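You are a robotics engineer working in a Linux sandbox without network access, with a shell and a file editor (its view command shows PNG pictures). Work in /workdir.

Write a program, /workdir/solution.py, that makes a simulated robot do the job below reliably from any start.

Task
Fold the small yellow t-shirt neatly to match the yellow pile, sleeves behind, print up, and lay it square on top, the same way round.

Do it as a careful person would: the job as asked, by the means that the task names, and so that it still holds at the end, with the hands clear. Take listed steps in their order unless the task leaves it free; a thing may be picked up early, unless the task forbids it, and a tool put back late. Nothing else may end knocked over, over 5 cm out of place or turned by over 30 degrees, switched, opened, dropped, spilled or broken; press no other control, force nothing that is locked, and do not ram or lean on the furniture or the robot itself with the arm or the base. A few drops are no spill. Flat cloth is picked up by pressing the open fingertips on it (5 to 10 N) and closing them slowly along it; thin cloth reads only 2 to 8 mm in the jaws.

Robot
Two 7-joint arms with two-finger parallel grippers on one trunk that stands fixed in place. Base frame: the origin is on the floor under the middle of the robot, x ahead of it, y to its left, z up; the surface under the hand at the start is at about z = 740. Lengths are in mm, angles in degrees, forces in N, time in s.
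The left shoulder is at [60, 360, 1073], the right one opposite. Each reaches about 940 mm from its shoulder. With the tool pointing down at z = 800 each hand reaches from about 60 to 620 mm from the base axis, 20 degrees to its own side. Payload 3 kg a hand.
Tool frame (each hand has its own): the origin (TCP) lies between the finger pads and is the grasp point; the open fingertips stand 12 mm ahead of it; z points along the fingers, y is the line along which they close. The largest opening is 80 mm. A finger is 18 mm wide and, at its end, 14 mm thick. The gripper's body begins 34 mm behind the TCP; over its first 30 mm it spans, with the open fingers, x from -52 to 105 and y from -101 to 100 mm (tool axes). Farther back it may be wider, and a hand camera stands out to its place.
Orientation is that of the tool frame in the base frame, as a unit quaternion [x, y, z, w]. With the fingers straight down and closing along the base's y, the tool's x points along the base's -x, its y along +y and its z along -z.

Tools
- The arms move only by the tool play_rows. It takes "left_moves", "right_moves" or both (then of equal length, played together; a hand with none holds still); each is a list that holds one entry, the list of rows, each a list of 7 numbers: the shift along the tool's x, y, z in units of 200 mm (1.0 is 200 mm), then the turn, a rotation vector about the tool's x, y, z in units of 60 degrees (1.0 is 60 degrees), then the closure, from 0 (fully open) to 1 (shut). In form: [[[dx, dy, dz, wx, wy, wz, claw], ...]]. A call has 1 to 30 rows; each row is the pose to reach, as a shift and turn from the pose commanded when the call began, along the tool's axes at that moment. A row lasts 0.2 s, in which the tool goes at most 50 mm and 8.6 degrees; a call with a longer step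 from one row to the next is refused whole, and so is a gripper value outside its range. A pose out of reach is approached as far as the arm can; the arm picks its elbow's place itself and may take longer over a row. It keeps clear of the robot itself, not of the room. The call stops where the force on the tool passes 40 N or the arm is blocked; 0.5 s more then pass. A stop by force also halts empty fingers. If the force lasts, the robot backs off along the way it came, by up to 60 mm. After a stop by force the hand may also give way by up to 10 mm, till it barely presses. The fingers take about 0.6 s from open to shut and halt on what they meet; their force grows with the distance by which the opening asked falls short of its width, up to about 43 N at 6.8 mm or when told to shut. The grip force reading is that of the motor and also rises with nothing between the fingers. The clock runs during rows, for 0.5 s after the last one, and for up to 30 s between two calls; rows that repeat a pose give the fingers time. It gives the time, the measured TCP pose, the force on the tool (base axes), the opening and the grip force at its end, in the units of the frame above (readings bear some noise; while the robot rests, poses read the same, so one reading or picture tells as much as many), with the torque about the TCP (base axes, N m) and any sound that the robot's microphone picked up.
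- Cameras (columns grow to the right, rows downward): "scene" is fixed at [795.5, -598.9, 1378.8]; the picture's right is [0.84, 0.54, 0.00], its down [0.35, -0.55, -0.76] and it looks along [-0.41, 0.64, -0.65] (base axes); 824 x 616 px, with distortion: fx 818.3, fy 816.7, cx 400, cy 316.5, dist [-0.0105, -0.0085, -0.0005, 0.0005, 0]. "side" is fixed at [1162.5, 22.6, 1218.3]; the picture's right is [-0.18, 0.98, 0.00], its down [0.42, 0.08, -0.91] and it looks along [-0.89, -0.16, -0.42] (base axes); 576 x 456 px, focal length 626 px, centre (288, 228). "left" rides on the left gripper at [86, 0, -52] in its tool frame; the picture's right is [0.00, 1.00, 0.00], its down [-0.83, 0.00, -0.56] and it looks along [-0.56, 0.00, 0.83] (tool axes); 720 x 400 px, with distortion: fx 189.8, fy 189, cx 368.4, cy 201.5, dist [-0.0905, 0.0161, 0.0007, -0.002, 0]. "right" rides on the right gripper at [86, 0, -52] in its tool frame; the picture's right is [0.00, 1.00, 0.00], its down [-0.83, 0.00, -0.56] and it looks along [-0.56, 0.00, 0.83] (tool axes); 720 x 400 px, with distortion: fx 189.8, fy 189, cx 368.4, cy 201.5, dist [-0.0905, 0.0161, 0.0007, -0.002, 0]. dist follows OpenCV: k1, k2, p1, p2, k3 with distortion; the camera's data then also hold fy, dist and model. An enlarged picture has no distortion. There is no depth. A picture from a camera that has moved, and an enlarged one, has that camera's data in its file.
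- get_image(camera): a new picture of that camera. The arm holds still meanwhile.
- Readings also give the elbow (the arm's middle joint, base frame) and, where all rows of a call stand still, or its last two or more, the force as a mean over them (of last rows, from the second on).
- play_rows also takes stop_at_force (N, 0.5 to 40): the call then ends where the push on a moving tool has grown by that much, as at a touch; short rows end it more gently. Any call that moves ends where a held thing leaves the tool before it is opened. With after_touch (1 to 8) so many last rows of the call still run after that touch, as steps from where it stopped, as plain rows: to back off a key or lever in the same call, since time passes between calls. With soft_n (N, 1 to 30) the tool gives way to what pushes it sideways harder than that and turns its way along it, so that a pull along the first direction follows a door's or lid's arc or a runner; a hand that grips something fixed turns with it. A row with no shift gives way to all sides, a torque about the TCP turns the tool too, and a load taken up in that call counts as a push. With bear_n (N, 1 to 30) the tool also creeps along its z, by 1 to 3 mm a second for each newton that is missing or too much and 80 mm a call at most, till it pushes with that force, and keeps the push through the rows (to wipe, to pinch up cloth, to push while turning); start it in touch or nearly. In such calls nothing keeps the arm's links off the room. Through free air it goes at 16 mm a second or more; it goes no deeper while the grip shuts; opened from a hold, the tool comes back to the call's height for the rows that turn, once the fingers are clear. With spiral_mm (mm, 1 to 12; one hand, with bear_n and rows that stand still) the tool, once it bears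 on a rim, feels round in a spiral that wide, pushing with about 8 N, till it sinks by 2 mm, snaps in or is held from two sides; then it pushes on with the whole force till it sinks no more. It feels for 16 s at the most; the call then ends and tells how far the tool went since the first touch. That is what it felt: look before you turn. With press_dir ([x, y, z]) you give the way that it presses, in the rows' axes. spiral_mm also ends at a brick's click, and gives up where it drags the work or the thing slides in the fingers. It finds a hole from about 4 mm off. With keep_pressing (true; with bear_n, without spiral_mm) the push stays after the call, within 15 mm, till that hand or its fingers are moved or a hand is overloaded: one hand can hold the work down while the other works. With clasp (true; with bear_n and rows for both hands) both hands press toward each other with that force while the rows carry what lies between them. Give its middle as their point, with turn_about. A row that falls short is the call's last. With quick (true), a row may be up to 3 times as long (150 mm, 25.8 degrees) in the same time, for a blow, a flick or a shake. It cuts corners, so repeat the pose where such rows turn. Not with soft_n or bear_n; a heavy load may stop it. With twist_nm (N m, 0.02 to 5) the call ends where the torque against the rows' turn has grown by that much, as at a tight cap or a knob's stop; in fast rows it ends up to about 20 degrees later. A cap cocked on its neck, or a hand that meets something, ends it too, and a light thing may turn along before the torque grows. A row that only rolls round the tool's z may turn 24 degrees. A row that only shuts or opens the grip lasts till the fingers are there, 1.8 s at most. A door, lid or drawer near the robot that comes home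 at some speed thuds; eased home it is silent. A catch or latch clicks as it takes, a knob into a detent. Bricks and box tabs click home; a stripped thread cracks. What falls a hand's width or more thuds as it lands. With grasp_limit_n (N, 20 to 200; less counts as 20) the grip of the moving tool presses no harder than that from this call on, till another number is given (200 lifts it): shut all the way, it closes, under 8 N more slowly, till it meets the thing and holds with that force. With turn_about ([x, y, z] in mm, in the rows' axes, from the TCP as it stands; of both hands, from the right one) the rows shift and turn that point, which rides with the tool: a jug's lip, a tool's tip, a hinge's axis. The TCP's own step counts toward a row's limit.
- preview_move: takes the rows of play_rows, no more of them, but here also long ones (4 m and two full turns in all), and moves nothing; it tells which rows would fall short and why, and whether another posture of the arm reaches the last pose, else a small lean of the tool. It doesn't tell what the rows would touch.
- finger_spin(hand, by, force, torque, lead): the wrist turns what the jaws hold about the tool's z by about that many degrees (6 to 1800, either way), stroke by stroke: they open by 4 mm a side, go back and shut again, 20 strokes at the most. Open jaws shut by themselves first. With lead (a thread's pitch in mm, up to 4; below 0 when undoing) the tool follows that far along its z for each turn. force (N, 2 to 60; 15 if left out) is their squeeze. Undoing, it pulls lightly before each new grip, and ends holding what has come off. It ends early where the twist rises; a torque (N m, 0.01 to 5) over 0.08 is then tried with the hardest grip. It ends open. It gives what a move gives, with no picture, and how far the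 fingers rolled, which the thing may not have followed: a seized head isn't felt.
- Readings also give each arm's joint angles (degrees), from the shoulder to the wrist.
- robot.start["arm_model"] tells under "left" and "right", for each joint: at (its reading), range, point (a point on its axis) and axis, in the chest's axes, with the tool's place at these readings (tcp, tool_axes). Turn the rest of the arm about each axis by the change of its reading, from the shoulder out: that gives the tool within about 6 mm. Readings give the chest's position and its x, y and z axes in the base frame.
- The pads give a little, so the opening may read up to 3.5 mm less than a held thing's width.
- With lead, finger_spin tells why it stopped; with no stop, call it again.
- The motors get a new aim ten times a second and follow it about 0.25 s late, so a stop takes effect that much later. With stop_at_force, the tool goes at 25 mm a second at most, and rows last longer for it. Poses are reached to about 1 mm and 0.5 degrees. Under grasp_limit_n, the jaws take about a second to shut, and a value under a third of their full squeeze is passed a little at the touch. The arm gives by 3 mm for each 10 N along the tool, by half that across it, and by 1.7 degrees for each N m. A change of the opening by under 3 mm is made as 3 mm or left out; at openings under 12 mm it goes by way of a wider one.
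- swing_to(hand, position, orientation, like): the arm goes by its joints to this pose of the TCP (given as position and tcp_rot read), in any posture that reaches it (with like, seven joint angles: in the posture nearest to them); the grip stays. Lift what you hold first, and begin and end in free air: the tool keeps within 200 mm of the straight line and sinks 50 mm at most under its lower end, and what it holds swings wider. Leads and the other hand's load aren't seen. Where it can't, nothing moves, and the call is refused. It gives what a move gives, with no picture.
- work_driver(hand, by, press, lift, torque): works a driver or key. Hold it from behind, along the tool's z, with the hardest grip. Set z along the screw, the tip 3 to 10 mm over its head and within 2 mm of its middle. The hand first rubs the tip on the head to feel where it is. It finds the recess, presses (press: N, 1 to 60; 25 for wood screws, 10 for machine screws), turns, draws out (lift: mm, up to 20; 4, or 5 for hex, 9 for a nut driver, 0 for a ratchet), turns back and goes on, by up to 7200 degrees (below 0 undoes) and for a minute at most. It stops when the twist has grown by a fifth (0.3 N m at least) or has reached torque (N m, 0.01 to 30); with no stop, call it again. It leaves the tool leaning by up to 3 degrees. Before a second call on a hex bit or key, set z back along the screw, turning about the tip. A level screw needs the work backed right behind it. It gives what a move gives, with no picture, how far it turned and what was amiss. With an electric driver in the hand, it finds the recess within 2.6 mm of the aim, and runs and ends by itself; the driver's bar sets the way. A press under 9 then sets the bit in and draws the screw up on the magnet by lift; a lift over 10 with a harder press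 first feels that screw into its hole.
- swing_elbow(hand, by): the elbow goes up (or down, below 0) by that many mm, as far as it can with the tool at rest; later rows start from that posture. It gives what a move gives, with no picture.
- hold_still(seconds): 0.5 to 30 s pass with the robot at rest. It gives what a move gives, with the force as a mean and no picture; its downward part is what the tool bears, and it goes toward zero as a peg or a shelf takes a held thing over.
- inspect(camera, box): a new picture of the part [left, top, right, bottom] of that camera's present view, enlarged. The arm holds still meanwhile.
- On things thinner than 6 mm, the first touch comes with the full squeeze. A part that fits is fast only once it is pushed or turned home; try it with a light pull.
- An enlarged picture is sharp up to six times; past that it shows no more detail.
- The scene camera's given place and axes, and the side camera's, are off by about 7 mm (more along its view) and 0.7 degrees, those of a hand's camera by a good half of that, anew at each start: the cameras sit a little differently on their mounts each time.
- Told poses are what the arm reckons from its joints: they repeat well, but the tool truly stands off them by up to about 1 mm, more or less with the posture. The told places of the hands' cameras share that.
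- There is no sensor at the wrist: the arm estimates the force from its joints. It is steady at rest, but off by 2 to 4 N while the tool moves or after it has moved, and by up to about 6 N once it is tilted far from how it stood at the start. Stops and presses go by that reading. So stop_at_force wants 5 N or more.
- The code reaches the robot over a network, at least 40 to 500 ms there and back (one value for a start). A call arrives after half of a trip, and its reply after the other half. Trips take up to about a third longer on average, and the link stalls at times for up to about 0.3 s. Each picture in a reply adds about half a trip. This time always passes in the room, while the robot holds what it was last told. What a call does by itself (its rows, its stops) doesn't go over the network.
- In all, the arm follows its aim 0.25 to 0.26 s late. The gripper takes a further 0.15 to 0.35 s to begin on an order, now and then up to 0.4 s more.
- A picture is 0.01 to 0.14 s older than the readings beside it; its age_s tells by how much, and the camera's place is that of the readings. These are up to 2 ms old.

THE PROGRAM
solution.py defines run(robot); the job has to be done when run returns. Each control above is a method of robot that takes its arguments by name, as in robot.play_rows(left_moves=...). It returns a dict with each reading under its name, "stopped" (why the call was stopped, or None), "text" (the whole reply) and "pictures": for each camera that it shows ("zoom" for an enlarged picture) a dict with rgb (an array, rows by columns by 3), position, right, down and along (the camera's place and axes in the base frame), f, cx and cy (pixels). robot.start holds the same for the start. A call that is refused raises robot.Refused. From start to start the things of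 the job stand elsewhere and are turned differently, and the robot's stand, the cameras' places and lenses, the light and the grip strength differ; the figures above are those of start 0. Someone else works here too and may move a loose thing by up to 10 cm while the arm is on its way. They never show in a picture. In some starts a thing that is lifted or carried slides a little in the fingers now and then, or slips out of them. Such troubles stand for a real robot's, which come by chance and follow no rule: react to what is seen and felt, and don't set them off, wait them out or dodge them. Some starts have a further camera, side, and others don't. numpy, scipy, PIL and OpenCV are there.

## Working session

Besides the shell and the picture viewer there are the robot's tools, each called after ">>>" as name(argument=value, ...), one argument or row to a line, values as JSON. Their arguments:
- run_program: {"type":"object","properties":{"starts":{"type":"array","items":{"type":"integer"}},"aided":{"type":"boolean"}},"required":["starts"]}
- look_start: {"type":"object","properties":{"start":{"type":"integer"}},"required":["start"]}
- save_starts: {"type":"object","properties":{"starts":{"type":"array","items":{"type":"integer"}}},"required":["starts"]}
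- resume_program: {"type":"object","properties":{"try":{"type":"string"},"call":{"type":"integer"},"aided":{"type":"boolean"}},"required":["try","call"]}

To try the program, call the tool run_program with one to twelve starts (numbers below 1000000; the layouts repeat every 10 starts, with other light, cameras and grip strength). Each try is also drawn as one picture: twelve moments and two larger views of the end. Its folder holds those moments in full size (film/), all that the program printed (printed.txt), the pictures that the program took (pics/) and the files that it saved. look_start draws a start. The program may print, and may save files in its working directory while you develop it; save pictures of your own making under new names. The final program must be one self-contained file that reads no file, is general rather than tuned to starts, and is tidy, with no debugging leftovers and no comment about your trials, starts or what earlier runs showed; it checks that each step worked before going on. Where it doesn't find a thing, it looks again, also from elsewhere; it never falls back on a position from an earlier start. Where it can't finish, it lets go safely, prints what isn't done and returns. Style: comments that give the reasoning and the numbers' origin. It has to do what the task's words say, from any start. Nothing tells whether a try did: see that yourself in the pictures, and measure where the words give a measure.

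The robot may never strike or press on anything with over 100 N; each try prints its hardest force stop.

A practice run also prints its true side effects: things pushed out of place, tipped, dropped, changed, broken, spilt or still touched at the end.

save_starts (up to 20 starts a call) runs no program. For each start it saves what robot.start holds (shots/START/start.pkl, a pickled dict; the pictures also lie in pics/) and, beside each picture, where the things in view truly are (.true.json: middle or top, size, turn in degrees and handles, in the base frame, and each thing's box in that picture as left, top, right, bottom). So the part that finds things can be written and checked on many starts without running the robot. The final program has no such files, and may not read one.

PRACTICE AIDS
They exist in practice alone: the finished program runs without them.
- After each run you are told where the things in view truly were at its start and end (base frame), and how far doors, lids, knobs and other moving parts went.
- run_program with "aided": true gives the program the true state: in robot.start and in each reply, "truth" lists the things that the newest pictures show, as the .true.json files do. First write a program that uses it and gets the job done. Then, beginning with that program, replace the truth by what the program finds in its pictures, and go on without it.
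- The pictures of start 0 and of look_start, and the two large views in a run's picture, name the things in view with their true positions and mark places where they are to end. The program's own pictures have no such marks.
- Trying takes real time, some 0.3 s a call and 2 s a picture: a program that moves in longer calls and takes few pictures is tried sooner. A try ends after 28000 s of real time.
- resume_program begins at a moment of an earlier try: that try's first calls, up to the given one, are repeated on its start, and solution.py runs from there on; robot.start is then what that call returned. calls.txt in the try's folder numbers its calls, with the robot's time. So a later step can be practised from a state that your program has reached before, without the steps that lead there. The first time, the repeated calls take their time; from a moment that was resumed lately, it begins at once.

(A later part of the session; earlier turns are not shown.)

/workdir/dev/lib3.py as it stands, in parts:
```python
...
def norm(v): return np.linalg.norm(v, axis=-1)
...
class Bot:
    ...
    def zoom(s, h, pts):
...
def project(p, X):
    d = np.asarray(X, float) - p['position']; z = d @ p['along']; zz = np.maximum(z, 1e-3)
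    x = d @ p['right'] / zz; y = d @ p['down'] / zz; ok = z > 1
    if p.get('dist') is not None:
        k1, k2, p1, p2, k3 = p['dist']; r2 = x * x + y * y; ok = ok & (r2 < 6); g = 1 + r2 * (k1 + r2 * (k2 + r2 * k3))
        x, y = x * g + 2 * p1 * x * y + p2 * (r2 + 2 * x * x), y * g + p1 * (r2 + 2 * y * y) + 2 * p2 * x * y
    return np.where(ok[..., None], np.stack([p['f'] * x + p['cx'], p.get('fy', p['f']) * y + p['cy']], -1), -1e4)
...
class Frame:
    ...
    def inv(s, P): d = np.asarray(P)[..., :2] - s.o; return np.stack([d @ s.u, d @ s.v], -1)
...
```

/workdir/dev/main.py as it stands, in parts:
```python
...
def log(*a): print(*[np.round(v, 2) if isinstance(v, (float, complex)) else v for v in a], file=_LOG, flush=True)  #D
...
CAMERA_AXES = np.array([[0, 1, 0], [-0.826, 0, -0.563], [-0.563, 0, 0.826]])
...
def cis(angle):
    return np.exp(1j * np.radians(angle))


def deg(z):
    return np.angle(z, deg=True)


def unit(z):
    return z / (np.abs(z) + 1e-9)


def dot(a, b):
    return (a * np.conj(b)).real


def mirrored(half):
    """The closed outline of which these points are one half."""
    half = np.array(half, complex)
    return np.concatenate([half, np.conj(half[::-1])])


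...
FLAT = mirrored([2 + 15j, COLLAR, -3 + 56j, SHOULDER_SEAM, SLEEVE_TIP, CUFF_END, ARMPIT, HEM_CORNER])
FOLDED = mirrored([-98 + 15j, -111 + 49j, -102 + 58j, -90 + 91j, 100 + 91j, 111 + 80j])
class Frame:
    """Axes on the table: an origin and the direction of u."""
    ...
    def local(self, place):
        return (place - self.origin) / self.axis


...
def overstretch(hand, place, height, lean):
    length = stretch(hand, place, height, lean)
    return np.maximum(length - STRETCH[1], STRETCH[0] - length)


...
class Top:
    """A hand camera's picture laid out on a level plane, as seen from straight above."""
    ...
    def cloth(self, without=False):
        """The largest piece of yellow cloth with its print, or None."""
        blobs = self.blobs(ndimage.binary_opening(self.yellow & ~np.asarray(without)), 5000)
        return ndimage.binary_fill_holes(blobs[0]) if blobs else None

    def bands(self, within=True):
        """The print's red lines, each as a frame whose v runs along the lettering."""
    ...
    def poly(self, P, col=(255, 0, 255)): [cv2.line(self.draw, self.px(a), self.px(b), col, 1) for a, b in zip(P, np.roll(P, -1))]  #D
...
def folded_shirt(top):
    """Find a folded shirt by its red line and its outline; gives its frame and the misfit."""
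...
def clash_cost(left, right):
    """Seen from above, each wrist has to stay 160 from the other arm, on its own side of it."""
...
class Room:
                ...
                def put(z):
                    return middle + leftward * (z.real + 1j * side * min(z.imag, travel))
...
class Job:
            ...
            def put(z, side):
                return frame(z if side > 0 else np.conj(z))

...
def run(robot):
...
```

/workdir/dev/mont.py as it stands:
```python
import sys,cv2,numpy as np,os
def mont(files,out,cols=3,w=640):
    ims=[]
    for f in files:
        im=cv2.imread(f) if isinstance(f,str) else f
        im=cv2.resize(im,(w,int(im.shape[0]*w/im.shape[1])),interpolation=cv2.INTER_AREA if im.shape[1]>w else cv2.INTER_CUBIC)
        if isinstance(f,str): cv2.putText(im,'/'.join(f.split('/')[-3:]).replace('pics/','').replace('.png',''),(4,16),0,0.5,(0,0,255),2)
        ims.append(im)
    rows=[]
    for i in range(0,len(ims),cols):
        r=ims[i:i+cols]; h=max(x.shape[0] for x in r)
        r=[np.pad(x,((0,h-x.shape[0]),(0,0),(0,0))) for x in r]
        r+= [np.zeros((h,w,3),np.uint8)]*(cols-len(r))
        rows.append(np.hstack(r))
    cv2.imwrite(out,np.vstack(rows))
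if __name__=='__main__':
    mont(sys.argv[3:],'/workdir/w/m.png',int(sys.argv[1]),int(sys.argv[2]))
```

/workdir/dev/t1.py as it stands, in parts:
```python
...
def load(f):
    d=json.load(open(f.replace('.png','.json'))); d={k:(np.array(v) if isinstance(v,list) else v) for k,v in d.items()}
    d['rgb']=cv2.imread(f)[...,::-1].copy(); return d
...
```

```bash
cd /workdir && cat > dev/mock.py <<'E'
"""Kinematic dry run: real survey pictures, drawn shirts."""
import sys, os, time; sys.path.insert(0,'/workdir/dev')
S=int(sys.argv[1]); FACE=int(sys.argv[2]); CASE=int(sys.argv[3])
os.makedirs(f'/workdir/w/mock{S}',exist_ok=True); os.chdir(f'/workdir/w/mock{S}'); os.system('rm -f *.jpg')
import numpy as np, cv2, pickle, vis
import main as M
from main import cis, deg, unit
from scipy.spatial.transform import Rotation as Rot
D=f'/workdir/runs/009_start{S}/pics/'
class Robot:
    class Refused(Exception): pass
    def __init__(s):
        s.start=pickle.load(open(f'/workdir/shots/{S%10}/start.pkl','rb')); s.r={k:v for k,v in s.start.items() if k!='pictures'}; s.start=dict(s.r)
        s.polys=[]; s.real=True; s.tr=[]
    def play_rows(s,**kw):
        r=dict(s.r); P={}
        for k,(rows,) in kw.items():
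            h=k[:-6]; R=Rot.from_quat(r[h+'_tcp_rot']); p=np.array(r[h+'_position']); rows=np.array(rows); assert len(rows)<=30
            a=np.vstack([np.zeros(7),rows]); assert np.linalg.norm(np.diff(a[:,:3],axis=0),axis=1).max()*200<=50.01,(h,np.linalg.norm(np.diff(a[:,:3],axis=0),axis=1)*200)
            W=Rot.from_rotvec(a[:,3:6]*60,degrees=True); assert np.degrees((W[:-1].inv()*W[1:]).magnitude()).max()<8.6
            P[h]=(p+R.apply(rows[:,:3]*200),(R*W[1:]).as_matrix()[:,:,2])
            r[h+'_position']=list(P[h][0][-1]); r[h+'_tcp_rot']=list((R*W[-1]).as_quat()); r[h+'_width']=max(5,80*(1-rows[-1,6])); r[h+'_wrist_force']=[0,0,7]
        for h in M.HANDS:
            if h not in P: P[h]=(np.tile(r[h+'_position'],(len(rows),1)),np.tile(Rot.from_quat(r[h+'_tcp_rot']).as_matrix()[:,2],(len(rows),1)))
        Z={}
        for h,(p,z) in P.items():
            lean=unit(z[:,0]+1j*z[:,1])*np.degrees(np.arccos(np.clip(-z[:,2],-1,1))); o=M.overstretch(h,p[:,0]+1j*p[:,1],p[:,2]-740,lean)
            if o.max()>10: M.log('   !!REACH',h,o.max(),p[o.argmax()])
            f=p-207*z; Z[h]=f[:,0]+1j*f[:,1]
        c=M.clash_cost(Z['left'],Z['right'])
        if c.max()>4: M.log('   !!CLASH',178-11*np.log(c.max()),c.argmax(),P['left'][0][c.argmax()],P['right'][0][c.argmax()])
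        r['t']+=.2*len(rows)+.7; s.r=r; return r
    def get_image(s,camera): return dict(pictures={camera:vis.load(D+dict(left='002_left.png',right='003_right.png')[camera])})
    def inspect(s,camera,box):
        if s.real: return dict(pictures=dict(zoom=vis.load(D+s.real_name)))
        R=Rot.from_quat(s.r[camera+'_tcp_rot']).as_matrix(); A=R@M.CAMERA_AXES.T
        p=dict(position=np.array(s.r[camera+'_position'])+R@M.CAMERA_AT,right=A[:,0],down=A[:,1],along=A[:,2],f=300,cx=500,cy=400)
        im=np.full((800,1000,3),(125,138,142),np.uint8)
        for P,col in s.polys: cv2.fillPoly(im,[vis.project(p,np.column_stack([P.real,P.imag,np.full(len(P),744)])).round().astype(np.int32)],col)
        p['rgb']=im; return dict(pictures=dict(zoom=p))
rb=Robot(); Y=(200,175,50); RED=(220,90,50); BANDP=M.mirrored([108+50j,136+50j]); DRAW=[]
def wrap(cls,name,pre=None,post=None):
    f=getattr(cls,name)
    def g(self,*a,**k):
        if pre: pre(self,*a,**k)
        t=time.time(); r=f(self,*a,**k)
        if post: post(self,r,*a,**k)
        if time.time()-t>.4 and cls is M.Room: M.log('   cpu',name,time.time()-t)
        return r
    setattr(cls,name,g)
def real(name):
    def f(self,*a,**k): rb.real=True; rb.real_name=name
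    return f
def fake(self,*a,**k): rb.real=False
wrap(M.Job,'find_pile',real('005_zoom.png'),fake); wrap(M.Job,'take_heap',real('003_right.png'),fake); wrap(M.Job,'check_stack',real('005_zoom.png'),fake)
n=[0]
def trail(self,r,hand,start):
    c,end,way=r; n[0]+=1; L=400 if n[0]<3 else 455; rb.polys=[(end-way*np.array([0,200+70j,L,200-70j]),Y)]; DRAW.append((rb.polys[0][0],(255,255,255)))
wrap(M.Room,'plan_trail',None,trail)
st={}
def lay(self,r,span,shape,sequel):
    c,mid,e,back,travel=r; put=lambda z: mid+e*z.real+back*z.imag
    if len(shape)<10: rb.polys=[(put(np.array([span/2+15,CASE*100+300j,-span/2-15,-10j])),Y)]; DRAW.append((rb.polys[0][0],(0,0,255)))
    else:
        P=put(shape[:len(M.FLAT)]); F=M.Frame(0,unit((P[7]+P[8])/2-(P[0]+P[-1])/2)); F.origin=(P[0]+P[-1])/2-2*F.axis; st['F']=F
        rb.polys=[(P,Y)]+[(F(BANDP),RED)]*FACE; DRAW.append((P,(255,0,0)))
wrap(M.Room,'plan_lay',None,lay)
def flap(self,r,moves,across):
    F=st['F']; z=M.FLAT.copy(); s=np.sign(M.dot(across,1j*F.axis)); z=z.real+1j*s*np.minimum(s*z.imag,88); rb.polys=[(F(z),Y)]
wrap(M.Job,'turn_flap',None,flap)
def drape(self,r,*a):
    F=r[0]; rb.polys=[(F(M.mirrored([-10+90j,402+82j])),Y),(F(BANDP),RED)]; DRAW.append((rb.polys[0][0],(0,255,255)))
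wrap(M.Job,'drape',None,drape); wrap(M.Room,'plan_drape')
J=[]; wrap(M.Job,'let_go',lambda self: J.append(self))
t=time.time(); M.run(rb); print(S,'cpu %.1f robot %.0f'%(time.time()-t,rb.r['t']))
m=J[0].room.map
for P,c in DRAW: m.poly(P,c)
cv2.imwrite('plan.png',cv2.resize(m.draw[80:290,30:300,::-1],None,fx=2,fy=2))
E
for s in 40 47; do python3 dev/mock.py $s 0 1; done; cut -c1-200 w/mock47/log.txt
```

```text
The shirt lies folded on the pile.
40 cpu 2.8 robot 142
  t=2.1 (7 rows) L [ 545.  233. 1185.] y-15 w80.0 F[0 0 7] R [ 545. -233. 1185.] y15 w80.0 F[0 0 7]
  t=3.8 (5 rows) L [ 697.  260. 1206.] y-9 w80.0 F[0 0 7] R [ 697. -260. 1206.] y9 w80.0 F[0 0 7]
survey 7.34
  t=6.3 (9 rows) R [ 438. -206. 1065.] y22 w80.0 F[0 0 7] L [ 430.  480. 1070.] y0 w80.0 F[0 0 7]Traceback (most recent call last):
  File "/workdir/dev/mock.py", line 75, in <module>
    t=time.time(); M.run(rb); print(S,'cpu %.1f robot %.0f'%(time.time()-t,rb.r['t']))
                   ~~~~~^^^^
  File "/workdir/dev/main.py", line 1016, in run
    done = job.attempt(attempt == 0)
  File "/workdir/dev/main.py", line 990, in attempt
    self.survey(0)
    ~~~~~~~~~~~^^^
  File "/workdir/dev/main.py", line 655, in survey
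    pile, height = self.find_pile(pile.origin)
                   ~~~~~~~~~~~~~~^^^^^^^^^^^^^
  File "/workdir/dev/mock.py", line 46, in g
    t=time.time(); r=f(self,*a,**k)
                     ~^^^^^^^^^^^^^
  File "/workdir/dev/main.py", line 633, in find_pile
    picture = self.look(near, 190, 400, 2 * LAYER).picture
              ~~~~~~~~~^^^^^^^^^^^^^^^^^^^^^^^^^^^
  File "/workdir/dev/main.py", line 612, in look
    return self.snap(hand, target, half, height)
           ~~~~~~~~~^^^^^^^^^^^^^^^^^^^^^^^^^^^^
  File "/workdir/dev/main.py", line 602, in snap
    picture = self.arms.picture(hand, target + half * cis(np.arange(0, 360, 30)), height)
  File "/workdir/dev/main.py", line 325, in picture
    reply = self.robot.inspect(camera=hand, box=[int(v) for v in box])
  File "/workdir/dev/mock.py", line 35, in inspect
    if s.real: return dict(pictures=dict(zoom=vis.load(D+s.real_name)))
                                              ~~~~~~~~^^^^^^^^^^^^^^^
  File "/workdir/dev/vis.py", line 3, in load
    p=json.load(open(f.replace('.png','.json'))); p={k:(np.array(v) if isinstance(v,list) else v) for k,v in p.items()}
                ~~~~^^^^^^^^^^^^^^^^^^^^^^^^^^^
FileNotFoundError: [Errno 2] No such file or directory: '/workdir/runs/009_start47/pics/005_zoom.json'
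```

```bash
cd /workdir && wc dev/main.py && sed -i "s/wrap(M.Job,'find_pile',real('005_zoom.png'),fake)/import glob; ZN=os.path.basename(glob.glob(D+'*zoom.png')[0]); wrap(M.Job,'find_pile',real(ZN),fake)/; s/real('005_zoom.png')/real(ZN)/" dev/mock.py && for s in 40 41 42 43 44 45 46 47 48 49; do python3 dev/mock.py $s 0 1 2>&1 | tail -3; grep -v "^  t=" w/mock$s/log.txt | grep -v "side\|STRIP\|END\|TAIL" | cut -c1-170 | head -24; done
```

```text
 1023  7160 56537 dev/main.py
The shirt lies folded on the pile.
40 cpu 3.6 robot 142
survey 7.83
pile (378.79-177.35j) -175.27 3.05 21
trail right 0.32 (275+81j) 170.0
trail left 0.21 (756+225j) 20.0
trail right 0.03 (731-287j) -70.0
lay 0.73 (450-44j) 136.0 46.0 335.0
DIAG depth 298.77 along 101.19 apart 322.62 cost 0.02 left
lay 0.5 (369+200j) 70.0 -20.0 482.48
FLAT (661.34+281.59j) -127.53 miss 1.3812578 iou 0.98 neck 1.2290316 up 0 smooth 1
  options [(1.9930056586826983, 'flap', 1, 'left'), (13.780126816571187, 'lay', 1, 'left'), (6.186763005159934, 'flap', -1, 'left'), (11.196377673440638, 'lay', -1, 'left
FLAP [np.float64(86.8580435501335), np.float64(86.47672205504767)] hem middle -0.83
drape 0.12 (544+25j) 16.0 1.0 left
pile (379.03-177.48j) -175.47 3.09 21
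waist cost 0.02
The shirt lies folded on the pile.
41 cpu 2.7 robot 144
survey 6.63
pile (392.97-35.4j) 176.92 3.74 21
trail right 0.37 (738-200j) -72.0
trail left 0.05 (462+412j) 118.0
trail right 0.06 (737-193j) -68.0
lay 1.49 (544+269j) 22.0 -68.0 335.0
DIAG depth 298.28 along 99.45 apart 325.62 cost 0.19 right
lay 0.83 (369+356j) 60.0 -30.0 482.48
FLAT (495.23+81.12j) 77.6 miss 0.9911692 iou 0.99 neck 1.3323265 up 0 smooth -1
  options [(30.573841430567608, 'flap', -1, 'right'), (15.913892314742986, 'lay', -1, 'right'), (6.341954893784891, 'flap', 1, 'right'), (11.320756006369987, 'lay', 1, 'r
FLAP [np.float64(87.52931110418187), np.float64(86.53861624746546)] hem middle 0.8
drape 0.57 (525+137j) 108.0 -1.0 right
pile (393.03-35.06j) 177.11 3.7 21
waist cost 0.4
The shirt lies folded on the pile.
42 cpu 3.8 robot 145
survey 7.0
pile (370.34+8.02j) 174.83 3.38 21
trail right 0.56 (675-68j) -62.0
trail left 0.11 (412+512j) 118.0
trail right 0.12 (650-118j) -72.0
lay 1.83 (550+306j) 18.0 -72.0 335.0
   !!CLASH 148.33 3 [747.9 391.3 774. ] [339.7 258.7 774. ]
DIAG depth 299.09 along 101.3 apart 323.76 cost 0.39 right
lay 0.92 (369+394j) 58.0 -32.0 482.48
FLAT (485.68+114.77j) 75.63 miss 1.0846753 iou 0.99 neck 1.5913817 up 0 smooth -1
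  options [(58.93894732000939, 'flap', -1, 'right'), (15.222551690989645, 'lay', -1, 'right'), (6.362165482760982, 'flap', 1, 'right'), (11.378867841737353, 'lay', 1, 'ri
FLAP [np.float64(86.86716589529851), np.float64(87.07022496491459)] hem middle 0.63
drape 1.01 (512+156j) 108.0 -1.0 right
pile (370.46+7.75j) 175.42 3.51 21
waist cost 0.58
Not done: the shirt is not folded and on the pile.
43 cpu 8.2 robot 331
survey 11.44
pile (425.61+232.71j) 175.54 4.9 21
trail left 0.43 (745+493j) 74.0
trail right 3.16 (269+37j) -170.0
trail left 0.41 (769+481j) 70.0
   cpu plan_lay 0.44
lay 5.16 (712+400j) 62.0 152.0 335.0
DIAG depth 298.17 along 99.38 apart 323.51 cost 2839127896.35 right
corner left (495.39+626.23j)
trail left 0.71 (745+493j) 74.0
   cpu plan_lay 0.45
lay 5.14 (712+400j) 62.0 152.0 335.0
DIAG depth 298.17 along 99.38 apart 325.0 cost 2826264749.75 right
corner left (495.39+626.23j)
trail left 0.71 (745+493j) 74.0
   cpu plan_lay 0.45
lay 5.14 (712+400j) 62.0 152.0 335.0
DIAG depth 298.17 along 99.38 apart 325.0 cost 2826264749.75 right
corner left (495.39+626.23j)
trail left 0.71 (745+493j) 74.0
   cpu plan_lay 0.44
lay 5.14 (712+400j) 62.0 152.0 335.0
DIAG depth 298.17 along 99.38 apart 325.0 cost 2826264749.75 right
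corner left (495.39+626.23j)
The shirt lies folded on the pile.
44 cpu 3.0 robot 147
survey 7.95
pile (386.94-0.13j) 176.4 3.91 21
trail right 0.37 (744-130j) -64.0
trail left 0.06 (431+469j) 120.0
trail right 0.06 (738-130j) -64.0
lay 1.84 (556+294j) 18.0 -72.0 335.0
   !!CLASH 156.85 7 [755.1 379.7 774. ] [344.6 246.3 774. ]
DIAG depth 299.09 along 101.3 apart 323.89 cost 0.34 right
lay 0.93 (362+388j) 60.0 -30.0 482.48
FLAT (487.89+113.18j) 77.55 miss 0.83011585 iou 0.99 neck 0.7008583 up 0 smooth -1
  options [(78.68763240167281, 'flap', -1, 'right'), (20.612562307962207, 'lay', -1, 'right'), (6.396906520441274, 'flap', 1, 'right'), (11.375258424478801, 'lay', 1, 'ri
FLAP [np.float64(86.77998719778952), np.float64(86.49060541987366)] hem middle 1.35
drape 0.81 (543+120j) 106.0 -1.0 right
pile (386.88-0.22j) 176.56 3.89 21
waist cost 0.59
The shirt lies folded on the pile.
45 cpu 3.4 robot 144
survey 6.74
pile (429.76-63.99j) -173.13 4.47 21
trail right 0.41 (800-193j) -64.0
trail left 0.03 (475+400j) 120.0
trail right 0.05 (800-193j) -62.0
   cpu plan_lay 0.42
lay 3.58 (563+257j) 22.0 -68.0 335.0
DIAG depth 298.28 along 99.45 apart 325.67 cost 0.37 right
lay 1.44 (744+163j) 66.0 156.0 482.48
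FLAT (449.08+102.91j) 48.57 miss 1.2068424 iou 0.99 neck 3.0820017 up 0 smooth 1
  options [(25.998023525274466, 'flap', 1, 'right'), (34.251955702664695, 'lay', 1, 'right'), (6.646856410670797, 'flap', -1, 'right'), (11.566191520854128, 'lay', -1, 'r
FLAP [np.float64(86.0164498407977), np.float64(86.88835471285707)] hem middle 0.81
drape 5.26 (744+50j) 102.0 1.0 right
pile (429.84-63.56j) -173.16 4.52 21
waist cost 1.71
Not done: the shirt is not folded and on the pile.
46 cpu 9.9 robot 370
survey 6.3
pile (472.48-53.99j) 131.19 3.26 21
trail right 0.46 (776-280j) -76.0
trail left 0.14 (776+362j) 84.0
trail right 0.13 (751-300j) -82.0
lay 5.24 (831-7j) 92.0 -178.0 195.0
DIAG depth 298.55 along 101.6 apart 324.06 cost 1.49 right
   cpu plan_lay 0.43
lay 4.46 (825-75j) 100.0 -170.0 482.48
FLAT (614.45-290.02j) 82.47 miss 11.7657175 iou 0.78 neck 1.4856821 up 0 smooth 1
  options [(14.715075389446607, 'lay', 1, 'right'), (15.161232346470415, 'lay', -1, 'right')]
lay 4.46 (825-75j) 100.0 -170.0 482.48
FLAT (614.45-290.02j) 82.47 miss 11.7657175 iou 0.78 neck 1.4856821 up 0 smooth 1
  options [(14.715075389446607, 'lay', 1, 'right'), (15.161232346470415, 'lay', -1, 'right')]
lay 4.46 (825-75j) 100.0 -170.0 482.48
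FLAT (614.45-290.02j) 82.47 miss 11.7657175 iou 0.78 neck 1.4856821 up 0 smooth 1
  options [(14.715075389446607, 'lay', 1, 'right'), (15.161232346470415, 'lay', -1, 'right')]
lay 4.46 (825-75j) 100.0 -170.0 482.48
FLAT (614.45-290.02j) 82.47 miss 11.7657175 iou 0.78 neck 1.4856821 up 0 smooth 1
  options []
corner left (522.98+127.14j)
trail left 0.17 (800+344j) 80.0
lay 5.24 (831-7j) 92.0 -178.0 195.0
DIAG depth 298.55 along 101.6 apart 324.06 cost 1.49 right
The shirt lies folded on the pile.
47 cpu 3.1 robot 145
survey 7.34
pile (373.87-231.64j) 179.94 3.53 21
trail right 0.26 (263+37j) 166.0
trail left 0.2 (750+130j) 14.0
trail right 0.02 (719-369j) -70.0
lay 0.3 (456-100j) 142.0 52.0 335.0
DIAG depth 297.65 along 100.33 apart 322.87 cost 0.09 left
lay 0.98 (557+212j) 142.0 -128.0 482.48
FLAT (267.85+127.12j) -20.5 miss 1.0149298 iou 0.99 neck 0.8966015 up 0 smooth -1
  options [(6.691929221813941, 'flap', -1, 'left'), (13.47948470809542, 'lay', -1, 'left'), (7.01553130528678, 'flap', 1, 'left'), (11.642902030513117, 'lay', 1, 'left')]
FLAP [np.float64(87.0699219749397), np.float64(87.77153199814606)] hem middle -1.02
drape 0.37 (538-25j) 82.0 -1.0 left
pile (373.85-231.63j) -179.89 3.53 21
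waist cost 0.23
The shirt lies folded on the pile.
48 cpu 3.2 robot 145
survey 9.23
pile (365.61+20.13j) -176.84 4.07 21
trail left 0.02 (488+463j) 112.0
trail right 0.12 (756-100j) -60.0
trail left 0.03 (419+487j) 120.0
lay 2.29 (562+312j) 16.0 -74.0 335.0
   !!CLASH 135.29 10 [764.1 390.8 774. ] [348.9 271.7 774. ]
DIAG depth 298.54 along 101.22 apart 323.54 cost 0.43 right
lay 0.75 (406+395j) 64.0 -26.0 482.48
FLAT (550.83+129.51j) 81.51 miss 0.8768377 iou 0.99 neck 1.5004826 up 0 smooth -1
  options [(18077.58537657564, 'flap', -1, 'right'), (2181.5215094955042, 'lay', -1, 'right'), (6.119057298321529, 'flap', 1, 'right'), (11.374675311336922, 'lay', 1, 'ri
FLAP [np.float64(86.67452441840659), np.float64(87.8837503141594)] hem middle 0.49
drape 0.64 (543+113j) 106.0 -1.0 right
pile (365.62+20.26j) -176.78 4.07 21
waist cost 0.48
The shirt lies folded on the pile.
49 cpu 3.4 robot 142
survey 8.02
pile (391.16-197.32j) -176.37 2.95 21
trail right 0.19 (269+62j) 170.0
trail left 0.19 (756+230j) 24.0
trail right 0.02 (737-300j) -70.0
lay 0.59 (444-62j) 142.0 52.0 335.0
DIAG depth 297.65 along 100.33 apart 322.87 cost 0.03 left
lay 0.41 (369+176j) 74.0 -16.0 482.48
FLAT (655.13+277.9j) -123.48 miss 1.2792461 iou 0.99 neck 1.6038116 up 0 smooth 1
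  options [(1.375995006526196, 'flap', 1, 'left'), (12.555323697650559, 'lay', 1, 'left'), (6.131369779779468, 'flap', -1, 'left'), (11.175708108580183, 'lay', -1, 'left'
FLAP [np.float64(86.00734834426657), np.float64(86.2885347525199)] hem middle -0.59
drape 0.08 (555+19j) 18.0 1.0 left
pile (391.24-197.23j) -176.44 2.99 21
waist cost 0.01
```

```bash
cd /workdir && python3 dev/mont.py 4 440 w/mock4[0-9]/plan.png && cat > w/p1.py <<'E'
import sys,os,glob,json; sys.path.insert(0,'/workdir/dev'); os.chdir('/workdir/w')
import main as M, vis, numpy as np, cv2
from main import *
from mont import mont
ims=[]
for s in [40,41,42,43,44,45,46,47,48,49,53,56]:
    p=vis.load(glob.glob(f'/workdir/runs/009_start{s}/pics/*zoom.png')[0])
    T=json.load(open(glob.glob(f'/workdir/shots/{s%10}/pics/*scene.true.json')[0])); T=T if isinstance(T,list) else T['things']
    T=max((t for t in T if 'folded' in t['name']),key=lambda t:t['centre'][2]); c=complex(*T['centre'][:2])
    out=[]
    for h in (11,21,32,42,53):
        t=Top(p,c,160,h,1); F,m=folded_shirt(t); out.append(round(m,1))
    t=Top(p,c,160,32,1); F,m=folded_shirt(t); G=Frame(c,-cis(T['yaw']+90)); L=F.local(t.places[t.cloth()])
    b=Top(p,c,160,42,1).bands()[0]
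    print(s,out,np.round(G.local(F.origin),1),round(deg(F.axis/G.axis),1),'u',np.percentile(L.real,[.05,99.95]),'v',np.percentile(L.imag,[.05,99.95]),'band',np.round(F.local(b.origin),1),round(deg((b.axis/F.axis)**2)/2,1),'h',T['centre'][2])
    t.poly(F(FOLDED)); t.poly(G(mirrored([-114+94j,114+94j])),(0,255,255)); ims.append(t.draw[...,::-1].copy())
mont(ims,'/workdir/w/m2.png',4,400)
E
python3 w/p1.py
```

```text
40 [np.float64(5.3), np.float64(2.9), np.float64(3.8), np.float64(6.6), np.float64(9.9)] (4.4+6j) 0.7 u [-105.8  110.3] v [-89.2  89.3] band (28-2.4j) 1.2 h 771.0
41 [np.float64(6.2), np.float64(3.5), np.float64(3.2), np.float64(5.9), np.float64(9.3)] (-3-5.8j) 0.2 u [-107.2  111. ] v [-90.1  90.1] band (28.2-1.9j) 0.7 h 771.0
42 [np.float64(3.5), np.float64(2.9), np.float64(5.7), np.float64(8.6), np.float64(11.9)] (1.9-1.8j) -0.3 u [-104.2  107.9] v [-87.8  87.5] band (27.2-1.7j) 1.1 h 771.0
43 [np.float64(2.7), np.float64(4.2), np.float64(7.2), np.float64(10.1), np.float64(13.6)] (-0.7-3.7j) -0.2 u [-102.7  105.6] v [-86.4  86.1] band (26.7-1.6j) 1.5 h 771.0
44 [np.float64(3.2), np.float64(3.3), np.float64(6.3), np.float64(9.0), np.float64(12.5)] (2.1+2.1j) 0.9 u [-103.8  107.3] v [-86.4  87.4] band (27.5-2j) 0.7 h 771.0
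45 [np.float64(2.8), np.float64(3.7), np.float64(6.7), np.float64(9.8), np.float64(13.2)] (1.1+0.5j) 1.1 u [-102.9  106.6] v [-86.3  86.6] band (26.9-2j) 1.2 h 771.0
46 [np.float64(5.2), np.float64(3.1), np.float64(4.0), np.float64(6.9), np.float64(10.2)] (1.9-0.7j) 0.2 u [-106.1  110.1] v [-89.8  89. ] band (27.9-1.9j) 0.8 h 771.0
47 [np.float64(6.3), np.float64(3.5), np.float64(3.1), np.float64(5.8), np.float64(9.2)] (2.4-4.1j) 1.1 u [-107.2  111.7] v [-89.7  90.3] band (28.1-2.1j) 0.8 h 771.0
48 [np.float64(6.7), np.float64(3.9), np.float64(2.9), np.float64(5.5), np.float64(8.8)] (-4.9+2j) 0.1 u [-107.7  111.7] v [-90.5  90.5] band (28.7-2.3j) 1.0 h 771.0
49 [np.float64(4.3), np.float64(2.6), np.float64(4.8), np.float64(7.7), np.float64(10.7)] (-7+2.6j) 0.5 u [-105.   109.2] v [-88.5  88.2] band (28.1-2.3j) 1.1 h 771.0
53 [np.float64(3.8), np.float64(2.8), np.float64(5.4), np.float64(8.1), np.float64(11.6)] (2.3-6.5j) 0.5 u [-104.3  108.3] v [-87.5  88.1] band (27.3-2.1j) 0.8 h 771.0
56 [np.float64(5.0), np.float64(3.1), np.float64(4.3), np.float64(7.1), np.float64(10.6)] (2.1-4.7j) 0.0 u [-105.7  109.9] v [-89.6  89.1] band (27.9-2j) 0.5 h 771.0
```

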